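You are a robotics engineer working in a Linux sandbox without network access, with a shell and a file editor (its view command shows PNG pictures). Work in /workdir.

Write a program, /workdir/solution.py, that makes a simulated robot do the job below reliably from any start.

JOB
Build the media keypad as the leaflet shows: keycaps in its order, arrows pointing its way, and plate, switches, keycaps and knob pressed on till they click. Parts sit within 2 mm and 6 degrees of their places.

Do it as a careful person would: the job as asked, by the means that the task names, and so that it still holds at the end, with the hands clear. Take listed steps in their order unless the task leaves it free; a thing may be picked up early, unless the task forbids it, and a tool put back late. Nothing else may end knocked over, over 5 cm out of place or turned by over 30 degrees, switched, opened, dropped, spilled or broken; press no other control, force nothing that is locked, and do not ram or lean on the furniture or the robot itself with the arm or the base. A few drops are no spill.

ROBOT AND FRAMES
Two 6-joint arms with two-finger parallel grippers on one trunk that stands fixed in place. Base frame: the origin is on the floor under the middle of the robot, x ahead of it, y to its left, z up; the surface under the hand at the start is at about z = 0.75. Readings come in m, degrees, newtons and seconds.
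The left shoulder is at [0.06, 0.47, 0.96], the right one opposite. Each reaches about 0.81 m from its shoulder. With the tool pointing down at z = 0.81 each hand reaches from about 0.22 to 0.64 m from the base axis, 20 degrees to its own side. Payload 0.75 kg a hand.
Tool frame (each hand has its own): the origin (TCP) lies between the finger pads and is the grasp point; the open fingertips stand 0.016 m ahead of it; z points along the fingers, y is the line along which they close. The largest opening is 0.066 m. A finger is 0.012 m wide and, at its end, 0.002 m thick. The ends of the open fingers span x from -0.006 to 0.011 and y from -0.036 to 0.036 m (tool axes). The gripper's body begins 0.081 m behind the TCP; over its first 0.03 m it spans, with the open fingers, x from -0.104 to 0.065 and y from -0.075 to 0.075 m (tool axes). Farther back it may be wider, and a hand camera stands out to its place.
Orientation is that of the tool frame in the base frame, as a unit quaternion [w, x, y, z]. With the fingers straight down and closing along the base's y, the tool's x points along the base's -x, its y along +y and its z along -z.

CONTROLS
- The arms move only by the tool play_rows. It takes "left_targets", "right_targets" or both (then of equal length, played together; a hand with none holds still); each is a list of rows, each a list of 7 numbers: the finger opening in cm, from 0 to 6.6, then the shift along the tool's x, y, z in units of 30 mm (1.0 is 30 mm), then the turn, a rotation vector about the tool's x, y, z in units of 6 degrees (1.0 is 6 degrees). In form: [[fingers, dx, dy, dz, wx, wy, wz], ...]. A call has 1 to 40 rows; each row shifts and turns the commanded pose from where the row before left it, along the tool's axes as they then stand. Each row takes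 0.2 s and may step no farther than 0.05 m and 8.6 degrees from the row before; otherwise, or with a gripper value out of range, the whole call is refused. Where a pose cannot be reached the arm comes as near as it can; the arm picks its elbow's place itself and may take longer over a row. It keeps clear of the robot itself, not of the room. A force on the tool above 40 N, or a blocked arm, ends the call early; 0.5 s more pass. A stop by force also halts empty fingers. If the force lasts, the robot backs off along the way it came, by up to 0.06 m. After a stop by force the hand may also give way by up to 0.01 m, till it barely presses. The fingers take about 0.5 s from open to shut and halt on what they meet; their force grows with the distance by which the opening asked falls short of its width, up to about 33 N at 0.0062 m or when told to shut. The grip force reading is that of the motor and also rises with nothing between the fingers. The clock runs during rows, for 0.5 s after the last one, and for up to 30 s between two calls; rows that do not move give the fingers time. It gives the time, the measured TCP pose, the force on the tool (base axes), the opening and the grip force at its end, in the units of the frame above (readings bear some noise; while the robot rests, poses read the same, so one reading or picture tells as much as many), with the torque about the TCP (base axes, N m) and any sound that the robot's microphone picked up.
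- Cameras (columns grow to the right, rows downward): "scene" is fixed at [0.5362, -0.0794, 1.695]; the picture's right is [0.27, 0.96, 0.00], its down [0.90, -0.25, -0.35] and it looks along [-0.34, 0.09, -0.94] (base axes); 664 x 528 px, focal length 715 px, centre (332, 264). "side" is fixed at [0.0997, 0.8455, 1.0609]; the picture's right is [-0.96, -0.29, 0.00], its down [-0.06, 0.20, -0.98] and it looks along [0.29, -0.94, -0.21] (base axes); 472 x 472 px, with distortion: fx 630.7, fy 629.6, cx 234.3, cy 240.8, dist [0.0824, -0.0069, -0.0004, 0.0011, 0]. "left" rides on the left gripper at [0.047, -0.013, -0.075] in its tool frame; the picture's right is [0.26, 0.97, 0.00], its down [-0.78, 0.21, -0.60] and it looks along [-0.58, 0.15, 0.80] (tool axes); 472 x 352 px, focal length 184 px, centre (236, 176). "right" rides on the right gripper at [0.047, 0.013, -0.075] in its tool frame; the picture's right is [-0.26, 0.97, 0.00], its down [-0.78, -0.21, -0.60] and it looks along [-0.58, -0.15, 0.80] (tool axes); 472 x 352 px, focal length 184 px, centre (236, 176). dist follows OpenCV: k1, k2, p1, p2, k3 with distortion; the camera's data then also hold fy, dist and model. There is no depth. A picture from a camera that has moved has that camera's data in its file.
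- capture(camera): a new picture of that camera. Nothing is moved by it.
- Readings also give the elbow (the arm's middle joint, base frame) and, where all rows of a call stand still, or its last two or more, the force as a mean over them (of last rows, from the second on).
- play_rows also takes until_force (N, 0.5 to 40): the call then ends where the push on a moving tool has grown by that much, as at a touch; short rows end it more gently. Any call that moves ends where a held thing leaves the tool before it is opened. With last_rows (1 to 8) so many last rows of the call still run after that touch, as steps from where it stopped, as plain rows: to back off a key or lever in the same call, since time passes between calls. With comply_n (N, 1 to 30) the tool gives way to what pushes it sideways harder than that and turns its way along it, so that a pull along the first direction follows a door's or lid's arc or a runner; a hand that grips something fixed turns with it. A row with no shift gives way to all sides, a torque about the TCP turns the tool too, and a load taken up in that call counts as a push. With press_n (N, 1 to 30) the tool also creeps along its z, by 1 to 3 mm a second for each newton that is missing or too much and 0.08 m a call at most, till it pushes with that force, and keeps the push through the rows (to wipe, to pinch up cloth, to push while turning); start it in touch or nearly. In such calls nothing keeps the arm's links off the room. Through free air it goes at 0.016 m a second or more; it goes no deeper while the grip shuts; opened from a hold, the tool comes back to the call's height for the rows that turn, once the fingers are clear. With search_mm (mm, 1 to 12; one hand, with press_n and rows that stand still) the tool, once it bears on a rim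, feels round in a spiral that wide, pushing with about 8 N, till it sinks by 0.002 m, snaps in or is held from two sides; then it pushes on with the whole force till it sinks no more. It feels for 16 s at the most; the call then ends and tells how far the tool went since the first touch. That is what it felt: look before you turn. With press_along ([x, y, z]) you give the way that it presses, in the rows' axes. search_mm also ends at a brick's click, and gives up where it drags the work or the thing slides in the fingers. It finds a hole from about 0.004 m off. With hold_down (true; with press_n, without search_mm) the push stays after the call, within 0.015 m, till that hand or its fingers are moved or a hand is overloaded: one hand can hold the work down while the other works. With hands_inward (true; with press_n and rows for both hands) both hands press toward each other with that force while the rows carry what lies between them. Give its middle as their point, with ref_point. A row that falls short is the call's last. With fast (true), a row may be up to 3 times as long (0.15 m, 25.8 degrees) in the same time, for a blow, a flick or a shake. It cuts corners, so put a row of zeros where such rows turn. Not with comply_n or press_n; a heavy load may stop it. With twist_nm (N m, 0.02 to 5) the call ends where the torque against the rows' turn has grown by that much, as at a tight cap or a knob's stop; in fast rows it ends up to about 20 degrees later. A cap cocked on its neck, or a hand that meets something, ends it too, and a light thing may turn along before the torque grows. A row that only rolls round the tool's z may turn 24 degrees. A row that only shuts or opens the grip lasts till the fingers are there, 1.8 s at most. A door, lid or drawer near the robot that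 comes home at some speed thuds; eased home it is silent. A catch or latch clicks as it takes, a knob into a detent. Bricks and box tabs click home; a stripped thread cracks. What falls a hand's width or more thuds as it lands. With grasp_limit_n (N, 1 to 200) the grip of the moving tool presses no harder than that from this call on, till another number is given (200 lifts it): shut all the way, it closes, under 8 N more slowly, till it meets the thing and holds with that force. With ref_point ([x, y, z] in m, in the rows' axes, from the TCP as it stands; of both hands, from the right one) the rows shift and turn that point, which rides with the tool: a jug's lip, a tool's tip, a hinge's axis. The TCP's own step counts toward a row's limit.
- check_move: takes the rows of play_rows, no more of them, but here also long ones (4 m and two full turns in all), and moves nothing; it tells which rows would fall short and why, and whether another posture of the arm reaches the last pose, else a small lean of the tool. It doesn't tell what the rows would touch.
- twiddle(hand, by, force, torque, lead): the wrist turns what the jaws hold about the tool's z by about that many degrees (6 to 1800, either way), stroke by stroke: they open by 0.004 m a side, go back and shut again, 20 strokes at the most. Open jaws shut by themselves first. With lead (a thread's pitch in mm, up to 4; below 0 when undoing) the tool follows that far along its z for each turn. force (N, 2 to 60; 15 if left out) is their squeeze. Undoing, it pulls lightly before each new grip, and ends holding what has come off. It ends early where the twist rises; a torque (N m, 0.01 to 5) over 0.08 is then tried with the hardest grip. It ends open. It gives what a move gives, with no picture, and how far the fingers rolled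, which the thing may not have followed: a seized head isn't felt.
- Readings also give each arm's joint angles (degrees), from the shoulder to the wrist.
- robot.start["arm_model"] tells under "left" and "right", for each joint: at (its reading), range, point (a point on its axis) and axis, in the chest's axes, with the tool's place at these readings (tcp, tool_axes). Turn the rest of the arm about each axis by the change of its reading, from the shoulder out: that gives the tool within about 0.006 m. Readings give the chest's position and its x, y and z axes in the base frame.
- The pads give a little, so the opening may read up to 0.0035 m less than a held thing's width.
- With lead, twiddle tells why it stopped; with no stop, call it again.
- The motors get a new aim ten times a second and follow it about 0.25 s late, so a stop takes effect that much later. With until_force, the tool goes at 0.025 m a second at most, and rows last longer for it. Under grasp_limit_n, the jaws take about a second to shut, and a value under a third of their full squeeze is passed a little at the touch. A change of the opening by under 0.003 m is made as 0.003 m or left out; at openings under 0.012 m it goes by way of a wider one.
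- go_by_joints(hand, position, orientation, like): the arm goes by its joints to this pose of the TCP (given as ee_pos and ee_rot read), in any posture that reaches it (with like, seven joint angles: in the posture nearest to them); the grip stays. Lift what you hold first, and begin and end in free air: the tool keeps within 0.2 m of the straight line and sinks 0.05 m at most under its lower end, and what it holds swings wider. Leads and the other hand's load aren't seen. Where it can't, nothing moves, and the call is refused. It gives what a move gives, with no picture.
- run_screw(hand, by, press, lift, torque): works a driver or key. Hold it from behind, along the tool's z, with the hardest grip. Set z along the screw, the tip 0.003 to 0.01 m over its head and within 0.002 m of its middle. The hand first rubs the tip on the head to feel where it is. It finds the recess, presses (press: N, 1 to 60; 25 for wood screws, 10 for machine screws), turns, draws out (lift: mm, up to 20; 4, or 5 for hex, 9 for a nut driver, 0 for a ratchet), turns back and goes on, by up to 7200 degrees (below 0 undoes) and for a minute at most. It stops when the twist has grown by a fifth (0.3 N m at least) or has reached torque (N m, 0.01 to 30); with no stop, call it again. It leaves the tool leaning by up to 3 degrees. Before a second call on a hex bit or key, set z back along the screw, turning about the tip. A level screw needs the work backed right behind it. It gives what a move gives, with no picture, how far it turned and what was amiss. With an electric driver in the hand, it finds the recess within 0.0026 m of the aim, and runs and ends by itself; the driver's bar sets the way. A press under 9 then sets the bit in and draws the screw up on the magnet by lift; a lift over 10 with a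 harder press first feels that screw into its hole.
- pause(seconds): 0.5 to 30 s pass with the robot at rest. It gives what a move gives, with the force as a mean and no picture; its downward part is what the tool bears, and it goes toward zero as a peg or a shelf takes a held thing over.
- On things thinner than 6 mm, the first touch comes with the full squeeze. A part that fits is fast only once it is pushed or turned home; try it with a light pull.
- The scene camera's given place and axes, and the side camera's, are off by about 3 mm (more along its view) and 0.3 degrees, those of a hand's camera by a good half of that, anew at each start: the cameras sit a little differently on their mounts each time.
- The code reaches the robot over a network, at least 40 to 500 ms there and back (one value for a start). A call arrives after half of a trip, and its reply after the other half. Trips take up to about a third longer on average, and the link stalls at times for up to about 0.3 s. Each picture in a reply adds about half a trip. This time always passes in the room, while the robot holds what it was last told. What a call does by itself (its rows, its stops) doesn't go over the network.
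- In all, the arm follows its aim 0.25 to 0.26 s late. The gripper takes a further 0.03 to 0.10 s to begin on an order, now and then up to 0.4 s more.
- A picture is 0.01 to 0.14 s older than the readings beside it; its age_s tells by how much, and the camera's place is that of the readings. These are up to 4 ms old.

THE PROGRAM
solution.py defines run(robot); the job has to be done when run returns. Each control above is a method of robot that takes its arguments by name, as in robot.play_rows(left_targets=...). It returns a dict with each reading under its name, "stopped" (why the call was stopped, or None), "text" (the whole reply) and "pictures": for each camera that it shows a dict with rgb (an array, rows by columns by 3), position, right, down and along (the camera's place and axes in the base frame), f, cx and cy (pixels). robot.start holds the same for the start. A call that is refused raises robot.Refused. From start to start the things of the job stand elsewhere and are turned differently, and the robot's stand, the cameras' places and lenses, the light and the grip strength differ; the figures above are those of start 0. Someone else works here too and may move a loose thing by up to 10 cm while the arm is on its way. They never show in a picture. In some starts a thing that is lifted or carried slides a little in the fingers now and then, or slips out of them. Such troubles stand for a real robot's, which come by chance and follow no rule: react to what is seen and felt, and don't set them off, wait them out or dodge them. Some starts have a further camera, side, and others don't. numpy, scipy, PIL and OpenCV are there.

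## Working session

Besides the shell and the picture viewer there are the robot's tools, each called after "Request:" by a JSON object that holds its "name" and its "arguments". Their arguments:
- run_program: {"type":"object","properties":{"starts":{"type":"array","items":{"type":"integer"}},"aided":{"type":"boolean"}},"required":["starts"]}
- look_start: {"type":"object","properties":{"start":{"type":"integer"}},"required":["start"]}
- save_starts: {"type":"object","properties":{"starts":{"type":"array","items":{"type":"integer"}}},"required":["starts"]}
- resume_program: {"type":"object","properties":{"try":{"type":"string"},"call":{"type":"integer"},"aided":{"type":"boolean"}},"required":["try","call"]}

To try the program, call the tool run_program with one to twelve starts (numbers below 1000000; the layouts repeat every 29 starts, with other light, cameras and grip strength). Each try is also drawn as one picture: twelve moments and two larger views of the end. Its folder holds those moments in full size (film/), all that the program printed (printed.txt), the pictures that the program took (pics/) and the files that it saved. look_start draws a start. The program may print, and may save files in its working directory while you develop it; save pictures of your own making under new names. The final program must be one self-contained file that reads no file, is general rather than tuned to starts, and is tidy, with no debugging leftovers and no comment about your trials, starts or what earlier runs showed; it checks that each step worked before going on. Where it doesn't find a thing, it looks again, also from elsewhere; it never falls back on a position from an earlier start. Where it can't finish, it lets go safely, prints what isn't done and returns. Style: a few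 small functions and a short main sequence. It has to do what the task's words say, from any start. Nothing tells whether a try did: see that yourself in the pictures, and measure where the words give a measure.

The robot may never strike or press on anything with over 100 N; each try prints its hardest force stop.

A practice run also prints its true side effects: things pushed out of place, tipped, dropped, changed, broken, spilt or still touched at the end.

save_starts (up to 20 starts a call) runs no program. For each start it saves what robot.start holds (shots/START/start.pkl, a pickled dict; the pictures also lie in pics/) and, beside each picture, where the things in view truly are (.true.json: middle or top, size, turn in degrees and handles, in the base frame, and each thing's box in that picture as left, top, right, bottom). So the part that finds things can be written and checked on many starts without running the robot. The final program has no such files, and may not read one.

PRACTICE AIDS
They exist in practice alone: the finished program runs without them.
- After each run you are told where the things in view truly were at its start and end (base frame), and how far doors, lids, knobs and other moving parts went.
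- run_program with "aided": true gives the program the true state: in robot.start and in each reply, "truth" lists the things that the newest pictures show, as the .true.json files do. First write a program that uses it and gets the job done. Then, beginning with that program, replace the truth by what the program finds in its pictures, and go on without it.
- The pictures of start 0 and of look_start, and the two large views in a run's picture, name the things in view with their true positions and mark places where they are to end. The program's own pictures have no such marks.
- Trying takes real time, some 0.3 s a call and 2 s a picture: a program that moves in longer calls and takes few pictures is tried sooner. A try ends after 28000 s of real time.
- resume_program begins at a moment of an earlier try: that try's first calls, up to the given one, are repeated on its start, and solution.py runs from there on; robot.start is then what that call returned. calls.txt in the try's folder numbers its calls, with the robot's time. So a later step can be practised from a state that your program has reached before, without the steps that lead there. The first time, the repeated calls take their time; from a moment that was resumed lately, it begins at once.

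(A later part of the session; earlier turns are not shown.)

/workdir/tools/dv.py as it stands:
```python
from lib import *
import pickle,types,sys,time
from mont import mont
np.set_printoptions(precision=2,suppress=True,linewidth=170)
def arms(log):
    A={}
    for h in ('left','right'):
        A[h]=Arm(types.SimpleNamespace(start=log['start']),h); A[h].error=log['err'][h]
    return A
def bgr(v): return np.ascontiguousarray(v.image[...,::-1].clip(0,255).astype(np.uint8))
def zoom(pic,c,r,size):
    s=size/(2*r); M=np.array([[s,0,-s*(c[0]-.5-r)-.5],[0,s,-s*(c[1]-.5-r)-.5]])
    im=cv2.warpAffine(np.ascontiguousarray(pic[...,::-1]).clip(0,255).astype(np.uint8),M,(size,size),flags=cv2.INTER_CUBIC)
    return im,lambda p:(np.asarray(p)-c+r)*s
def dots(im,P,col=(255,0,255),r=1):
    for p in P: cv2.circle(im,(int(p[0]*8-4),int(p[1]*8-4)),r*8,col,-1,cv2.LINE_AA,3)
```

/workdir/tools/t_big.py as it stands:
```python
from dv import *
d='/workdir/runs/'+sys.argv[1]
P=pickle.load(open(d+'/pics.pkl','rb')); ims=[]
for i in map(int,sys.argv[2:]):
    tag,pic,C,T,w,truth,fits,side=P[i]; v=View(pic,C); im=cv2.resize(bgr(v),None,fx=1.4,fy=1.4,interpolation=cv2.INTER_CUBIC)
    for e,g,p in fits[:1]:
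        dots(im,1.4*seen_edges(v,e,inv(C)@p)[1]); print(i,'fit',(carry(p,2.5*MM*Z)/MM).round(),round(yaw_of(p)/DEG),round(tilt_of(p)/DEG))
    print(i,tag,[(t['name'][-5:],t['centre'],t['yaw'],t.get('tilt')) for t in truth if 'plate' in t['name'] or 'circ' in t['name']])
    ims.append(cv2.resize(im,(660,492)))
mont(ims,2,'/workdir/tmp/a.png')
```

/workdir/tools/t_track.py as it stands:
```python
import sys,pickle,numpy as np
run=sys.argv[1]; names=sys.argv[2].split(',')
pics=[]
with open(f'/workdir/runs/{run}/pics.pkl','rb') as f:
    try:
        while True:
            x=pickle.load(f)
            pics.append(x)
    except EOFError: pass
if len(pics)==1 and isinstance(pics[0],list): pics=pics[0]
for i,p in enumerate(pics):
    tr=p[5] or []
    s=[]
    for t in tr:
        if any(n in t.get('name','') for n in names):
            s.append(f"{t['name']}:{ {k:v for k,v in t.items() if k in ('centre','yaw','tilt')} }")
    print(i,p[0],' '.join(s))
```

Request:
{"name": "run_program", "arguments": {"starts": [358,39,97,353,382,356,364,366,367,368,384,398], "aided": true}}

```text
start 358: the program ran to its end; ended at 1290 s after 760 calls; force stops 0; side effects: none; picture: runs/073_start358/film.png
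truly, at the start (base frame, m): keypad case middle [0.32, 0.224, 0.774], turned -5.0 degrees; keypad circuit board middle [0.385, 0.405, 0.779], turned -90.0 degrees; switch plate middle [0.295, 0.405, 0.771], turned -90.0 degrees; key switch middle [0.205, 0.303, 0.757], turned 154.0 degrees; key switch middle [0.42, 0.113, 0.768], turned 42.0 degrees; key switch middle [0.371, -0.063, 0.768], turned -171.0 degrees; key switch middle [0.32, 0.022, 0.768], turned 154.0 degrees; key switch middle [0.412, 0.012, 0.768], turned 44.0 degrees; keycap middle [0.344, 0.107, 0.765], turned -144.0 degrees; keycap middle [0.299, 0.168, 0.765], turned 63.0 degrees; keycap middle [0.336, -0.065, 0.765], turned 21.0 degrees; keycap middle [0.209, -0.053, 0.754], turned 170.0 degrees; keycap middle [0.432, 0.075, 0.765], turned 110.0 degrees; knurled knob middle [0.353, 0.152, 0.769], turned -95.0 degrees; project board middle [0.34, 0.21, 0.759], turned -90.0 degrees; steel parts dish middle [0.38, 0.61, 0.771], turned 0.0 degrees
truly, at the end (base frame, m): keypad case middle [0.319, 0.227, 0.774], turned -6.0 degrees; keypad circuit board middle [0.318, 0.227, 0.79], turned -6.0 degrees; switch plate middle [0.319, 0.227, 0.784], turned -6.0 degrees; key switch middle [0.265, 0.232, 0.789], turned -6.0 degrees; key switch middle [0.303, 0.228, 0.789], turned -96.0 degrees; key switch middle [0.341, 0.224, 0.789], turned 173.0 degrees; key switch middle [0.322, 0.226, 0.789], turned -6.0 degrees; key switch middle [0.284, 0.23, 0.789], turned -6.0 degrees; keycap middle [0.265, 0.232, 0.797], turned -6.0 degrees; keycap middle [0.284, 0.23, 0.797], turned -6.0 degrees; keycap middle [0.303, 0.228, 0.797], turned -6.0 degrees; keycap middle [0.322, 0.226, 0.797], turned -7.0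 degrees; keycap middle [0.341, 0.224, 0.797], turned 85.0 degrees; knurled knob middle [0.37, 0.222, 0.796], turned 71.0 degrees; ruler middle [0.253, 0.691, 0.751], turned -90.0 degrees; steel parts dish middle [0.38, 0.61, 0.771], turned 0.0 degrees
end #760

start 39: the program ran to its end; ended at 1358 s after 990 calls; force stops 0; side effects: none; picture: runs/073_start39/film.png
truly, at the start (base frame, m): keypad case middle [0.32, 0.224, 0.774], turned -5.0 degrees; keypad circuit board middle [0.385, 0.405, 0.779], turned -90.0 degrees; switch plate middle [0.295, 0.405, 0.771], turned -90.0 degrees; key switch middle [0.205, 0.303, 0.757], turned 154.0 degrees; key switch middle [0.42, 0.113, 0.768], turned 42.0 degrees; key switch middle [0.371, -0.063, 0.768], turned -171.0 degrees; key switch middle [0.32, 0.022, 0.768], turned 154.0 degrees; key switch middle [0.412, 0.012, 0.768], turned 44.0 degrees; keycap middle [0.344, 0.107, 0.765], turned -144.0 degrees; keycap middle [0.299, 0.168, 0.765], turned 63.0 degrees; keycap middle [0.336, -0.065, 0.765], turned 21.0 degrees; keycap middle [0.209, -0.053, 0.754], turned 170.0 degrees; keycap middle [0.432, 0.075, 0.765], turned 110.0 degrees; knurled knob middle [0.353, 0.152, 0.769], turned -95.0 degrees; project board middle [0.34, 0.21, 0.759], turned -90.0 degrees; leaflet middle [0.568, 0.21, 0.883], turned -90.0 degrees
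truly, at the end (base frame, m): keypad case middle [0.32, 0.225, 0.774], turned -5.0 degrees; keypad circuit board middle [0.319, 0.225, 0.79], turned -5.0 degrees; switch plate middle [0.32, 0.225, 0.784], turned -5.0 degrees; key switch middle [0.342, 0.223, 0.789], turned 86.0 degrees; key switch middle [0.266, 0.23, 0.789], turned 175.0 degrees; key switch middle [0.323, 0.225, 0.789], turned 85.0 degrees; key switch middle [0.285, 0.228, 0.789], turned -5.0 degrees; keycap middle [0.266, 0.23, 0.797], turned -5.0 degrees; keycap middle [0.285, 0.228, 0.797], turned -5.0 degrees; keycap middle [0.304, 0.226, 0.797], turned -5.0 degrees; keycap middle [0.323, 0.225, 0.797], turned 176.0 degrees; keycap middle [0.342, 0.223, 0.797], turned 85.0 degrees; knurled knob middle [0.371, 0.22, 0.796], turned 81.0 degrees; steel parts dish middle [0.38, 0.61, 0.771], turned 0.0 degrees; ruler middle [0.253, 0.691, 0.751], turned -90.0 degrees; power resistor middle [0.332, 0.793, 0.758], turned -82.0 degrees
#185 the switch is no longer where it was
#353 the left arm was stopped: stopped in row 4 (left hand): the held thing left the tool; the commanded pose is now the measured one
#389 the left arm was stopped: stopped in row 21 (left hand): the held thing left the tool; the commanded pose is now the measured one
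end #990

start 97: the program ran to its end; ended at 1212 s after 766 calls; force stops 1, the hardest at 40 N; side effects: none; picture: runs/073_start97/film.png
truly, at the start (base frame, m): keypad case middle [0.32, 0.224, 0.774], turned -4.0 degrees; keypad circuit board middle [0.385, 0.405, 0.779], turned -90.0 degrees; switch plate middle [0.295, 0.405, 0.771], turned -90.0 degrees; key switch middle [0.205, 0.303, 0.757], turned 154.0 degrees; key switch middle [0.42, 0.113, 0.768], turned 42.0 degrees; key switch middle [0.371, -0.063, 0.768], turned -171.0 degrees; key switch middle [0.32, 0.022, 0.768], turned 154.0 degrees; key switch middle [0.412, 0.012, 0.768], turned 44.0 degrees; keycap middle [0.344, 0.107, 0.765], turned -144.0 degrees; keycap middle [0.299, 0.168, 0.765], turned 63.0 degrees; keycap middle [0.336, -0.065, 0.765], turned 21.0 degrees; keycap middle [0.209, -0.053, 0.754], turned 170.0 degrees; keycap middle [0.432, 0.075, 0.765], turned 110.0 degrees; knurled knob middle [0.353, 0.152, 0.769], turned -95.0 degrees; project board middle [0.34, 0.21, 0.759], turned -90.0 degrees; leaflet middle [0.568, 0.21, 0.883], turned -90.0 degrees
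truly, at the end (base frame, m): keypad case middle [0.318, 0.227, 0.774], turned -4.0 degrees; keypad circuit board middle [0.318, 0.227, 0.79], turned -4.0 degrees; switch plate middle [0.318, 0.227, 0.784], turned -4.0 degrees; key switch middle [0.34, 0.225, 0.789], turned 176.0 degrees; key switch middle [0.283, 0.229, 0.789], turned -94.0 degrees; key switch middle [0.321, 0.227, 0.789], turned 176.0 degrees; key switch middle [0.302, 0.228, 0.789], turned 86.0 degrees; key switch middle [0.264, 0.231, 0.789], turned -4.0 degrees; keycap middle [0.264, 0.231, 0.797], turned -3.0 degrees; keycap middle [0.283, 0.229, 0.797], turned -4.0 degrees; keycap middle [0.302, 0.228, 0.797], turned -4.0 degrees; keycap middle [0.321, 0.227, 0.797], turned -5.0 degrees; keycap middle [0.34, 0.225, 0.797], turned 85.0 degrees; knurled knob middle [0.37, 0.223, 0.796], turned -118.0 degrees; ruler middle [0.253, 0.691, 0.751], turned -90.0 degrees; steel parts dish middle [0.38, 0.61, 0.771], turned 0.0 degrees
end #766

start 353: the program ran to its end; ended at 1332 s after 944 calls; force stops 0; side effects: none; picture: runs/073_start353/film.png
truly, at the start (base frame, m): keypad case middle [0.48, 0.098, 0.774], turned 157.0 degrees; keypad circuit board middle [0.535, 0.305, 0.779], turned -90.0 degrees; switch plate middle [0.445, 0.305, 0.771], turned -90.0 degrees; key switch middle [0.402, -0.136, 0.768], turned 61.0 degrees; key switch middle [0.572, -0.202, 0.757], turned 43.0 degrees; key switch middle [0.391, -0.028, 0.768], turned 148.0 degrees; key switch middle [0.588, -0.054, 0.768], turned 33.0 degrees; key switch middle [0.586, 0.071, 0.768], turned -84.0 degrees; keycap middle [0.5, -0.12, 0.765], turned -90.0 degrees; keycap middle [0.474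, -0.01, 0.765], turned 151.0 degrees; keycap middle [0.391, -0.065, 0.765], turned -109.0 degrees; keycap middle [0.484, -0.169, 0.765], turned 69.0 degrees; keycap middle [0.574, -0.011, 0.765], turned -173.0 degrees; knurled knob middle [0.512, -0.056, 0.769], turned 2.0 degrees; project board middle [0.49, 0.11, 0.759], turned -90.0 degrees; precision screwdriver middle [0.723, -0.172, 0.756], turned -6.0 degrees
truly, at the end (base frame, m): keypad case middle [0.456, 0.146, 0.774], turned -137.0 degrees; keypad circuit board middle [0.456, 0.146, 0.79], turned 43.0 degrees; switch plate middle [0.456, 0.146, 0.784], turned 43.0 degrees; key switch middle [0.444, 0.135, 0.789], turned 133.0 degrees; key switch middle [0.416, 0.109, 0.789], turned -47.0 degrees; key switch middle [0.472, 0.161, 0.789], turned -137.0 degrees; key switch middle [0.458, 0.148, 0.789], turned -47.0 degrees; key switch middle [0.43, 0.122, 0.789], turned 134.0 degrees; keycap middle [0.416, 0.109, 0.797], turned 43.0 degrees; keycap middle [0.43, 0.122, 0.797], turned 43.0 degrees; keycap middle [0.444, 0.135, 0.797], turned 43.0 degrees; keycap middle [0.458, 0.148, 0.797], turned 133.0 degrees; keycap middle [0.472, 0.161, 0.797], turned 42.0 degrees; knurled knob middle [0.494, 0.181, 0.796], turned -69.0 degrees; ruler middle [0.395, 0.623, 0.751], turned -89.0 degrees; steel parts dish middle [0.53, 0.51, 0.771], turned 0.0 degrees
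end #944

start 382: the program ran to its end; ended at 1781 s after 1217 calls; force stops 0; side effects: none; picture: runs/073_start382/film.png
truly, at the start (base frame, m): keypad case middle [0.48, 0.098, 0.774], turned 157.0 degrees; keypad circuit board middle [0.535, 0.305, 0.779], turned -90.0 degrees; switch plate middle [0.445, 0.305, 0.771], turned -90.0 degrees; key switch middle [0.402, -0.136, 0.768], turned 61.0 degrees; key switch middle [0.572, -0.202, 0.757], turned 43.0 degrees; key switch middle [0.391, -0.028, 0.768], turned 148.0 degrees; key switch middle [0.588, -0.054, 0.768], turned 33.0 degrees; key switch middle [0.586, 0.071, 0.768], turned -84.0 degrees; keycap middle [0.5, -0.12, 0.765], turned -90.0 degrees; keycap middle [0.474, -0.01, 0.765], turned 151.0 degrees; keycap middle [0.391, -0.065, 0.765], turned -109.0 degrees; keycap middle [0.484, -0.169, 0.765], turned 69.0 degrees; keycap middle [0.574, -0.011, 0.765], turned -173.0 degrees; knurled knob middle [0.512, -0.056, 0.769], turned 2.0 degrees; project board middle [0.49, 0.11, 0.759], turned -90.0 degrees; leaflet middle [0.717, 0.111, 0.883], turned -90.0 degrees
truly, at the end (base frame, m): keypad case middle [0.462, 0.142, 0.774], turned -135.0 degrees; keypad circuit board middle [0.461, 0.142, 0.79], turned 45.0 degrees; switch plate middle [0.462, 0.142, 0.784], turned 45.0 degrees; key switch middle [0.478, 0.158, 0.789], turned -45.0 degrees; key switch middle [0.424, 0.104, 0.789], turned 45.0 degrees; key switch middle [0.437, 0.117, 0.789], turned 135.0 degrees; key switch middle [0.451, 0.131, 0.789], turned -45.0 degrees; key switch middle [0.464, 0.144, 0.789], turned 45.0 degrees; keycap middle [0.424, 0.104, 0.797], turned 45.0 degrees; keycap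 middle [0.437, 0.117, 0.797], turned 45.0 degrees; keycap middle [0.451, 0.131, 0.797], turned 44.0 degrees; keycap middle [0.464, 0.144, 0.797], turned 44.0 degrees; keycap middle [0.478, 0.158, 0.797], turned 134.0 degrees; knurled knob middle [0.498, 0.179, 0.796], turned -94.0 degrees; ruler middle [0.395, 0.623, 0.751], turned -89.0 degrees; steel parts dish middle [0.53, 0.51, 0.771], turned 0.0 degrees
#293 the left arm was stopped: stopped in row 2 (left hand): the held thing left the tool; the commanded pose is now the measured one
#381 the left arm was stopped: stopped in row 24 (left hand): the held thing left the tool; the commanded pose is now the measured one
end #1217

start 356: the program ran to its end; ended at 837 s after 613 calls; force stops 0; side effects: none; picture: runs/073_start356/film.png
truly, at the start (base frame, m): keypad case middle [0.306, 0.196, 0.774], turned -162.0 degrees; keypad circuit board middle [0.375, 0.35, 0.779], turned -90.0 degrees; switch plate middle [0.285, 0.351, 0.771], turned -90.0 degrees; key switch middle [0.406, 0.105, 0.768], turned -66.0 degrees; key switch middle [0.237, 0.072, 0.768], turned 155.0 degrees; key switch middle [0.323, 0.123, 0.768], turned -108.0 degrees; key switch middle [0.36, -0.121, 0.768], turned -45.0 degrees; key switch middle [0.43, -0.055, 0.768], turned -45.0 degrees; keycap middle [0.359, 0.053, 0.765], turned 158.0 degrees; keycap middle [0.228, -0.092, 0.765], turned -178.0 degrees; keycap middle [0.37, -0.006, 0.765], turned 89.0 degrees; keycap middle [0.411, 0.042, 0.765], turned 180.0 degrees; keycap middle [0.272, 0.126, 0.765], turned 83.0 degrees; knurled knob middle [0.265, -0.136, 0.769], turned 34.0 degrees; leaflet middle [0.568, 0.16, 0.883], turned -90.0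 degrees; project board middle [0.329, 0.156, 0.759], turned -90.0 degrees
truly, at the end (base frame, m): keypad case middle [0.305, 0.198, 0.774], turned -162.0 degrees; keypad circuit board middle [0.304, 0.199, 0.79], turned 18.0 degrees; switch plate middle [0.305, 0.198, 0.784], turned 18.0 degrees; key switch middle [0.254, 0.181, 0.789], turned -72.0 degrees; key switch middle [0.308, 0.199, 0.789], turned -72.0 degrees; key switch middle [0.272, 0.187, 0.789], turned -162.0 degrees; key switch middle [0.326, 0.205, 0.789], turned -162.0 degrees; key switch middle [0.29, 0.193, 0.789], turned -162.0 degrees; keycap middle [0.254, 0.181, 0.797], turned 19.0 degrees; keycap middle [0.272, 0.187, 0.797], turned 19.0 degrees; keycap middle [0.29, 0.193, 0.797], turned 18.0 degrees; keycap middle [0.308, 0.199, 0.797], turned -72.0 degrees; keycap middle [0.326, 0.205, 0.797], turned 19.0 degrees; knurled knob middle [0.354, 0.215, 0.796], turned 108.0 degrees; steel parts dish middle [0.386, 0.551, 0.771], turned 2.0 degrees; ruler middle [0.252, 0.654, 0.751], turned -90.0 degrees
end #613

start 364: the program ran to its end; ended at 1367 s after 978 calls; force stops 0; side effects: none; picture: runs/073_start364/film.png
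truly, at the start (base frame, m): keypad case middle [0.276, 0.177, 0.774], turned -105.0 degrees; keypad circuit board middle [0.385, 0.355, 0.779], turned -90.0 degrees; switch plate middle [0.295, 0.355, 0.771], turned -90.0 degrees; key switch middle [0.246, 0.062, 0.768], turned 28.0 degrees; key switch middle [0.36, 0.104, 0.768], turned -97.0 degrees; key switch middle [0.318, -0.109, 0.768], turned 114.0 degrees; key switch middle [0.347, -0.005, 0.768], turned -83.0 degrees; key switch middle [0.24, 0.016, 0.768], turned -35.0 degrees; keycap middle [0.334, -0.057, 0.765], turned -163.0 degrees; keycap middle [0.238, -0.036, 0.765], turned 19.0 degrees; keycap middle [0.403, -0.145, 0.754], turned 180.0 degrees; keycap middle [0.428, 0.079, 0.765], turned -66.0 degrees; keycap middle [0.381, -0.033, 0.765], turned 63.0 degrees; knurled knob middle [0.244, -0.119, 0.769], turned -175.0 degrees; precision screwdriver middle [0.573, -0.121, 0.756], turned -6.0 degrees; precision screwdriver middle [0.583, -0.154, 0.756], turned 3.0 degrees
truly, at the end (base frame, m): keypad case middle [0.276, 0.177, 0.774], turned -105.0 degrees; keypad circuit board middle [0.275, 0.177, 0.79], turned -105.0 degrees; switch plate middle [0.276, 0.177, 0.784], turned -105.0 degrees; key switch middle [0.28, 0.192, 0.789], turned -105.0 degrees; key switch middle [0.289, 0.229, 0.789], turned -105.0 degrees; key switch middle [0.285, 0.211, 0.789], turned 75.0 degrees; key switch middle [0.27, 0.156, 0.789], turned -15.0 degrees; key switch middle [0.275, 0.174, 0.789], turned -105.0 degrees; keycap middle [0.289, 0.229, 0.797], turned -105.0 degrees; keycap middle [0.285, 0.211, 0.797], turned -103.0 degrees; keycap middle [0.28, 0.192, 0.797], turned -106.0 degrees; keycap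 middle [0.275, 0.174, 0.797], turned 165.0 degrees; keycap middle [0.27, 0.156, 0.797], turned 75.0 degrees; knurled knob middle [0.262, 0.127, 0.796], turned -125.0 degrees; steel parts dish middle [0.373, 0.549, 0.771], turned -4.0 degrees; ruler middle [0.241, 0.645, 0.751], turned -91.0 degrees
end #978

start 366: the program ran to its end; ended at 486 s after 252 calls; force stops 0; side effects: none; picture: runs/073_start366/film.png
truly, at the start (base frame, m): keypad case middle [0.279, 0.146, 0.774], turned 45.0 degrees; keypad circuit board middle [0.385, 0.355, 0.779], turned -90.0 degrees; switch plate middle [0.295, 0.355, 0.771], turned -90.0 degrees; key switch middle [0.292, -0.113, 0.768], turned -111.0 degrees; key switch middle [0.46, -0.004, 0.757], turned 104.0 degrees; key switch middle [0.385, 0.026, 0.768], turned -178.0 degrees; key switch middle [0.355, -0.059, 0.768], turned -132.0 degrees; key switch middle [0.456, -0.138, 0.757], turned 136.0 degrees; keycap middle [0.413, -0.071, 0.765], turned -136.0 degrees; keycap middle [0.437, 0.132, 0.765], turned -124.0 degrees; keycap middle [0.436, 0.08, 0.765], turned -7.0 degrees; keycap middle [0.396, -0.162, 0.754], turned -34.0 degrees; keycap middle [0.313, -0.055, 0.765], turned 1.0 degrees; knurled knob middle [0.25, -0.101, 0.769], turned -112.0 degrees; project board middle [0.34, 0.16, 0.759], turned -90.0 degrees; leaflet middle [0.568, 0.16, 0.883], turned -90.0 degrees
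truly, at the end (base frame, m): keypad case middle [0.279, 0.146, 0.774], turned 45.0 degrees; keypad circuit board middle [0.279, 0.146, 0.79], turned -135.0 degrees; switch plate middle [0.273, 0.173, 0.781], turned -135.0 degrees; key switch middle [0.292, -0.113, 0.768], turned -111.0 degrees; key switch middle [0.46, -0.004, 0.757], turned 104.0 degrees; key switch middle [0.385, 0.026, 0.768], turned -178.0 degrees; key switch middle [0.355, -0.059, 0.768], turned -132.0 degrees; key switch middle [0.456, -0.138, 0.757], turned 136.0 degrees; keycap middle [0.413, -0.071, 0.765], turned -136.0 degrees; keycap middle [0.437, 0.132, 0.765], turned -124.0 degrees; keycap middle [0.436, 0.08, 0.765], turned -7.0 degrees; keycap middle [0.396, -0.162, 0.754], turned -34.0 degrees; keycap middle [0.313, -0.055, 0.765], turned 1.0 degrees; knurled knob middle [0.25, -0.101, 0.769], turned -112.0 degrees; steel parts dish middle [0.376, 0.556, 0.771], turned -3.0 degrees; ruler middle [0.241, 0.628, 0.751], turned -89.0 degrees
#96 the left arm was stopped: stopped in row 8 (left hand): the held thing left the tool; the commanded pose is now the measured one
#118 the plate is no longer where it was
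#139 the plate is no longer where it was
#160 the plate is no longer where it was
#181 the plate is no longer where it was
#202 the plate is no longer where it was
#223 the plate is no longer where it was
#244 the plate is no longer where it was
Stopped, as the plate is no longer where it was. Not done: the plate, switch 1, switch 2, switch 3, switch 4, switch 5, the blue keycap, the green keycap, the yellow keycap, the white keycap, the red keycap, the knob
end #252

start 367: the program ran to its end; ended at 989 s after 643 calls; force stops 0; side effects: none; picture: runs/073_start367/film.png
truly, at the start (base frame, m): keypad case middle [0.444, 0.155, 0.774], turned -90.0 degrees; keypad circuit board middle [0.435, 0.35, 0.779], turned -90.0 degrees; switch plate middle [0.345, 0.351, 0.771], turned -90.0 degrees; key switch middle [0.441, 0.046, 0.768], turned -146.0 degrees; key switch middle [0.458, -0.102, 0.768], turned -37.0 degrees; key switch middle [0.341, -0.191, 0.757], turned -1.0 degrees; key switch middle [0.302, 0.024, 0.768], turned 73.0 degrees; key switch middle [0.332, -0.081, 0.77], turned -90.0 degrees; keycap middle [0.396, 0.043, 0.765], turned 129.0 degrees; keycap middle [0.404, -0.033, 0.765], turned 132.0 degrees; keycap middle [0.396, 0.086, 0.765], turned 37.0 degrees; keycap middle [0.355, 0.126, 0.765], turned -95.0 degrees; keycap middle [0.297, -0.09, 0.765], turned -30.0 degrees; knurled knob middle [0.385, -0.131, 0.769], turned 67.0 degrees; project board middle [0.389, 0.155, 0.759], turned -90.0 degrees; leaflet middle [0.618, 0.16, 0.883], turned -90.0 degrees
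truly, at the end (base frame, m): keypad case middle [0.438, 0.158, 0.774], turned -92.0 degrees; keypad circuit board middle [0.438, 0.158, 0.79], turned 88.0 degrees; switch plate middle [0.438, 0.158, 0.784], turned 88.0 degrees; key switch middle [0.437, 0.142, 0.789], turned 178.0 degrees; key switch middle [0.436, 0.104, 0.789], turned -2.0 degrees; key switch middle [0.437, 0.123, 0.789], turned -92.0 degrees; key switch middle [0.438, 0.161, 0.789], turned 88.0 degrees; key switch middle [0.438, 0.18, 0.789], turned -92.0 degrees; keycap middle [0.436, 0.104, 0.797], turned 88.0 degrees; keycap middle [0.437, 0.123, 0.797], turned 89.0 degrees; keycap middle [0.437, 0.142, 0.797], turned 88.0 degrees; keycap middle [0.438, 0.161, 0.797], turned 88.0 degrees; keycap middle [0.438, 0.18, 0.797], turned 178.0 degrees; knurled knob middle [0.439, 0.21, 0.796], turned -159.0 degrees; steel parts dish middle [0.42, 0.553, 0.771], turned -1.0 degrees; ruler middle [0.301, 0.692, 0.751], turned -87.0 degrees
end #643

start 368: the program ran to its end; ended at 1133 s after 829 calls; force stops 0; side effects: none; picture: runs/073_start368/film.png
truly, at the start (base frame, m): keypad case middle [0.435, 0.246, 0.774], turned 173.0 degrees; keypad circuit board middle [0.485, 0.405, 0.779], turned -90.0 degrees; switch plate middle [0.395, 0.405, 0.771], turned -90.0 degrees; key switch middle [0.343, 0.05, 0.768], turned 146.0 degrees; key switch middle [0.317, 0.24, 0.757], turned -144.0 degrees; key switch middle [0.556, -0.113, 0.758], turned -9.0 degrees; key switch middle [0.443, 0.184, 0.768], turned 135.0 degrees; key switch middle [0.542, 0.018, 0.768], turned 161.0 degrees; keycap middle [0.327, 0.015, 0.761], turned -112.0 degrees; keycap middle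 [0.345, 0.146, 0.765], turned 174.0 degrees; keycap middle [0.414, -0.081, 0.765], turned -25.0 degrees; keycap middle [0.312, -0.044, 0.754], turned 69.0 degrees; keycap middle [0.33, 0.106, 0.762], turned 47.0 degrees; knurled knob middle [0.484, -0.071, 0.769], turned -107.0 degrees; project board middle [0.44, 0.21, 0.759], turned -90.0 degrees; steel parts dish middle [0.476, 0.605, 0.771], turned -1.0 degrees
truly, at the end (base frame, m): keypad case middle [0.43, 0.248, 0.774], turned 173.0 degrees; keypad circuit board middle [0.43, 0.248, 0.79], turned -8.0 degrees; switch plate middle [0.43, 0.248, 0.784], turned -7.0 degrees; key switch middle [0.415, 0.25, 0.789], turned 83.0 degrees; key switch middle [0.396, 0.252, 0.789], turned 83.0 degrees; key switch middle [0.377, 0.255, 0.789], turned 83.0 degrees; key switch middle [0.452, 0.245, 0.789], turned -96.0 degrees; key switch middle [0.434, 0.248, 0.789], turned -97.0 degrees; keycap middle [0.377, 0.255, 0.797], turned -7.0 degrees; keycap middle [0.396, 0.252, 0.797], turned -7.0 degrees; keycap middle [0.415, 0.25, 0.797], turned -7.0 degrees; keycap middle [0.434, 0.248, 0.797], turned 83.0 degrees; keycap middle [0.452, 0.245, 0.797], turned 172.0 degrees; knurled knob middle [0.482, 0.241, 0.796], turned 160.0 degrees; ruler middle [0.363, 0.752, 0.751], turned -89.0 degrees; steel parts dish middle [0.476, 0.605, 0.771], turned -1.0 degrees
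end #829

start 384: the program ran to its end; ended at 1811 s after 1309 calls; force stops 0; side effects: none; picture: runs/073_start384/film.png
truly, at the start (base frame, m): keypad case middle [0.435, 0.08, 0.774], turned 15.0 degrees; keypad circuit board middle [0.485, 0.255, 0.779], turned -90.0 degrees; switch plate middle [0.395, 0.255, 0.771], turned -90.0 degrees; key switch middle [0.483, 0.008, 0.768], turned 9.0 degrees; key switch middle [0.429, -0.207, 0.768], turned 143.0 degrees; key switch middle [0.476, -0.167, 0.768], turned 74.0 degrees; key switch middle [0.511, -0.041, 0.768], turned 164.0 degrees; key switch middle [0.42, -0.014, 0.768], turned 117.0 degrees; keycap middle [0.56, -0.099, 0.754], turned 0.0 degrees; keycap middle [0.46, -0.103, 0.765], turned -54.0 degrees; keycap middle [0.532, 0.009, 0.765], turned 21.0 degrees; keycap middle [0.497, -0.265, 0.754], turned -58.0 degrees; keycap middle [0.343, -0.085, 0.765], turned 69.0 degrees; knurled knob middle [0.385, -0.221, 0.769], turned 117.0 degrees; project board middle [0.44, 0.06, 0.759], turned -90.0 degrees; precision screwdriver middle [0.673, -0.222, 0.756], turned -6.0 degrees
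truly, at the end (base frame, m): keypad case middle [0.407, 0.094, 0.774], turned -135.0 degrees; keypad circuit board middle [0.407, 0.094, 0.79], turned -134.0 degrees; switch plate middle [0.407, 0.094, 0.784], turned -134.0 degrees; key switch middle [0.405, 0.092, 0.789], turned 135.0 degrees; key switch middle [0.445, 0.133, 0.789], turned -135.0 degrees; key switch middle [0.392, 0.078, 0.789], turned -135.0 degrees; key switch middle [0.418, 0.106, 0.789], turned 136.0 degrees; key switch middle [0.432, 0.119, 0.789], turned -135.0 degrees; keycap middle [0.445, 0.133, 0.797], turned -134.0 degrees; keycap middle [0.432, 0.119, 0.797], turned -135.0 degrees; keycap middle [0.418, 0.106, 0.797], turned -134.0 degrees; keycap middle [0.405, 0.092, 0.797], turned 45.0 degrees; keycap middle [0.392, 0.078, 0.797], turned -45.0 degrees; knurled knob middle [0.371, 0.057, 0.796], turned -156.0 degrees; ruler middle [0.357, 0.577, 0.751], turned -89.0 degrees; steel parts dish middle [0.471, 0.446, 0.771], turned 0.0 degrees
#268 the left arm was stopped: stopped in row 13 (left hand): the held thing left the tool; the commanded pose is now the measured one
#508 the left arm was stopped: stopped in row 2 (left hand): the held thing left the tool; the commanded pose is now the measured one
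#608 the left arm was stopped: stopped in row 4 (left hand): the held thing left the tool; the commanded pose is now the measured one
end #1309

start 398: the program ran to its end; ended at 1362 s after 998 calls; force stops 0; side effects: none; picture: runs/073_start398/film.png
truly, at the start (base frame, m): keypad case middle [0.39, 0.032, 0.774], turned 139.0 degrees; keypad circuit board middle [0.484, 0.207, 0.779], turned -90.0 degrees; switch plate middle [0.394, 0.207, 0.771], turned -90.0 degrees; key switch middle [0.522, -0.212, 0.768], turned -40.0 degrees; key switch middle [0.454, -0.085, 0.768], turned -66.0 degrees; key switch middle [0.346, -0.069, 0.768], turned -150.0 degrees; key switch middle [0.406, -0.147, 0.768], turned 176.0 degrees; key switch middle [0.359, -0.192, 0.768], turned -112.0 degrees; keycap middle [0.538, -0.269, 0.765], turned -36.0 degrees; keycap middle [0.488, -0.195, 0.765], turned -5.0 degrees; keycap middle [0.452, -0.275, 0.765], turned -75.0 degrees; keycap middle [0.404, -0.278, 0.765], turned 106.0 degrees; keycap middle [0.532, -0.17, 0.765], turned -12.0 degrees; knurled knob middle [0.425, -0.209, 0.769], turned -148.0 degrees; project board middle [0.439, 0.012, 0.759], turned -90.0 degrees; leaflet middle [0.668, 0.01, 0.883], turned -90.0 degrees
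truly, at the end (base frame, m): keypad case middle [0.407, 0.055, 0.774], turned -135.0 degrees; keypad circuit board middle [0.407, 0.055, 0.79], turned -135.0 degrees; switch plate middle [0.407, 0.055, 0.784], turned -135.0 degrees; key switch middle [0.418, 0.066, 0.789], turned 45.0 degrees; key switch middle [0.445, 0.093, 0.789], turned -46.0 degrees; key switch middle [0.432, 0.08, 0.789], turned -45.0 degrees; key switch middle [0.405, 0.053, 0.789], turned -135.0 degrees; key switch middle [0.391, 0.039, 0.789], turned -45.0 degrees; keycap middle [0.445, 0.093, 0.797], turned -135.0 degrees; keycap middle [0.432, 0.08, 0.797], turned -136.0 degrees; keycap middle [0.418, 0.066, 0.797], turned -135.0 degrees; keycap middle [0.405, 0.053, 0.797], turned -135.0 degrees; keycap middle [0.391, 0.039, 0.797], turned -136.0 degrees; knurled knob middle [0.37, 0.018, 0.796], turned 93.0 degrees; ruler middle [0.348, 0.492, 0.751], turned -88.0 degrees; steel parts dish middle [0.488, 0.4, 0.771], turned -1.0 degrees
end #998
```

```bash
cd /workdir/tools; python3 t_track.py 073_start366 plate | sed -n '5,14p'; grep -v 'settle\|slide' ../runs/073_start366/out.txt | sed -n '28,80p' | cut -c1-150; python3 t_big.py 073_start366 9 11 13 15
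```

```text
4 measure_big switch plate:{'centre': [0.295, 0.355, 0.771], 'yaw': -90.0, 'tilt': 0}
5 measure_big switch plate:{'centre': [0.295, 0.355, 0.771], 'yaw': -90.0, 'tilt': 0}
6 measure_big switch plate:{'centre': [0.295, 0.355, 0.771], 'yaw': -90.0, 'tilt': 0}
7 measure_big switch plate:{'centre': [0.295, 0.355, 0.771], 'yaw': -90.0, 'tilt': 0}
8 scene switch plate:{'centre': [0.273, 0.173, 0.781], 'yaw': -135.0, 'tilt': 52}
9 survey switch plate:{'centre': [0.273, 0.173, 0.781], 'yaw': -135.0, 'tilt': 52}
10 scene switch plate:{'centre': [0.273, 0.173, 0.781], 'yaw': -135.0, 'tilt': 52}
11 measure_big switch plate:{'centre': [0.273, 0.173, 0.781], 'yaw': -135.0, 'tilt': 52}
12 scene switch plate:{'centre': [0.273, 0.173, 0.781], 'yaw': -135.0, 'tilt': 52}
13 survey switch plate:{'centre': [0.273, 0.173, 0.781], 'yaw': -135.0, 'tilt': 52}
   measure_big pic5 q0.60 [-0.1 0.1 -0.4 0.1 -0.0 -0.0]
   measure_big pic5 q0.39 [-1.3 -0.2 -0.3 -0.1 0.3 -0.0]
  > put_on_pins #82 t118  plate circuit board 3.500
   > take_big #82 t118  plate circuit board
    > choose_big_grasp #82 t118  plate False 0
    < choose_big_grasp 2.497 0 [3.5 0.0 16.3 0.0 180.0 0.0] 46 [0. 0. 0.]
    > measure_big #82 t118  circuit board
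     measure_big pic6 q0.60 [0.0 0.1 -0.1 0.0 -0.1 -0.1]
     measure_big pic6 q0.40 [-1.3 -0.1 -0.2 -0.1 0.0 -0.0]
    > measure_big #85 t121  plate
     measure_big pic7 q0.71 [-0.1 -0.3 0.2 -0.0 0.3 -0.0]
     measure_big pic7 q0.43 [0.2 0.3 -0.1 -0.0 -0.2 -0.1]
    width 0.0453
   < take_big [280.6 146.4 781.8 -0.5 -0.4 -135.0]
   > lay_down #95 t135  plate 3.500
    !! 96 [] stopped in row 8 (left hand): the held thing left the tool; the commanded pose is now the measured one [-0.8, 0.7, -0.6]
    TROUBLE the left arm was stopped: stopped in row 8 (left hand): the held thing left the tool; the commanded pose is now the measured one
 > recover #96 t138 
  > free_hands #96 t138 
  > find_big #99 t142  plate
   > survey #99 t142 
   < survey 
  > survey #110 t169 
  < survey 
 > fit_plate #114 t177 
  > back_on_stands #114 t177  plate
   > take_big #114 t177  plate
    > choose_big_grasp #114 t177  plate True 0
    < choose_big_grasp 103.494 0 [69.7 3.5 17.0 -127.3 127.3 0.0] 20.300 [0.1 0.  0. ]
    > choose_big_grasp #114 t177  plate False 0
    < choose_big_grasp 104.085 0 [3.5 0.0 16.3 0.0 180.0 0.0] 46 [0. 0. 0.]
    > measure_big #114 t177  plate
     measure_big pic11 q0.26 [-1.5 -8.5 -0.5 -0.4 -0.2 0.4]
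     measure_big pic11 q0.25 [0.8 8.8 -0.4 0.3 0.1 0.5]
     TROUBLE the plate is no longer where it was
 > recover #118 t186 
  > free_hands #118 t186 
  > find_big #120 t189  plate
   > survey #120 t189 
   < survey 
  > survey #131 t216 
  < survey 
 > fit_plate #135 t225 
  > back_on_stands #135 t225  plate
   > take_big #135 t225  plate
    > choose_big_grasp #135 t225  plate True 0
    < choose_big_grasp 103.388 0 [69.7 3.5 17.0 -127.3 127.3 0.0] 20.300 [0.1 0.  0. ]
    > choose_big_grasp #135 t225  plate False 0
    < choose_big_grasp 103.990 0 [3.5 0.0 16.3 0.0 180.0 0.0] 46 [0. 0. 0.]
    > measure_big #135 t225  plate
     measure_big pic15 q0.26 [-1.5 -9.4 0.5 0.1 -0.0 0.3]
     measure_big pic15 q0.25 [0.1 9.2 0.4 -0.1 0.3 -0.2]
     TROUBLE the plate is no longer where it was
9 survey [('board', [0.279, 0.146, 0.79], -135.0, 0), ('plate', [0.273, 0.173, 0.781], -135.0, 52)]
11 fit [292.   9. 775.] 90 59
11 measure_big [('board', [0.279, 0.146, 0.79], -135.0, 0), ('plate', [0.273, 0.173, 0.781], -135.0, 52)]
13 survey [('board', [0.279, 0.146, 0.79], -135.0, 0), ('plate', [0.273, 0.173, 0.781], -135.0, 52)]
15 fit [292.   9. 775.] 90 57
15 measure_big [('board', [0.279, 0.146, 0.79], -135.0, 0), ('plate', [0.273, 0.173, 0.781], -135.0, 52)]
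```

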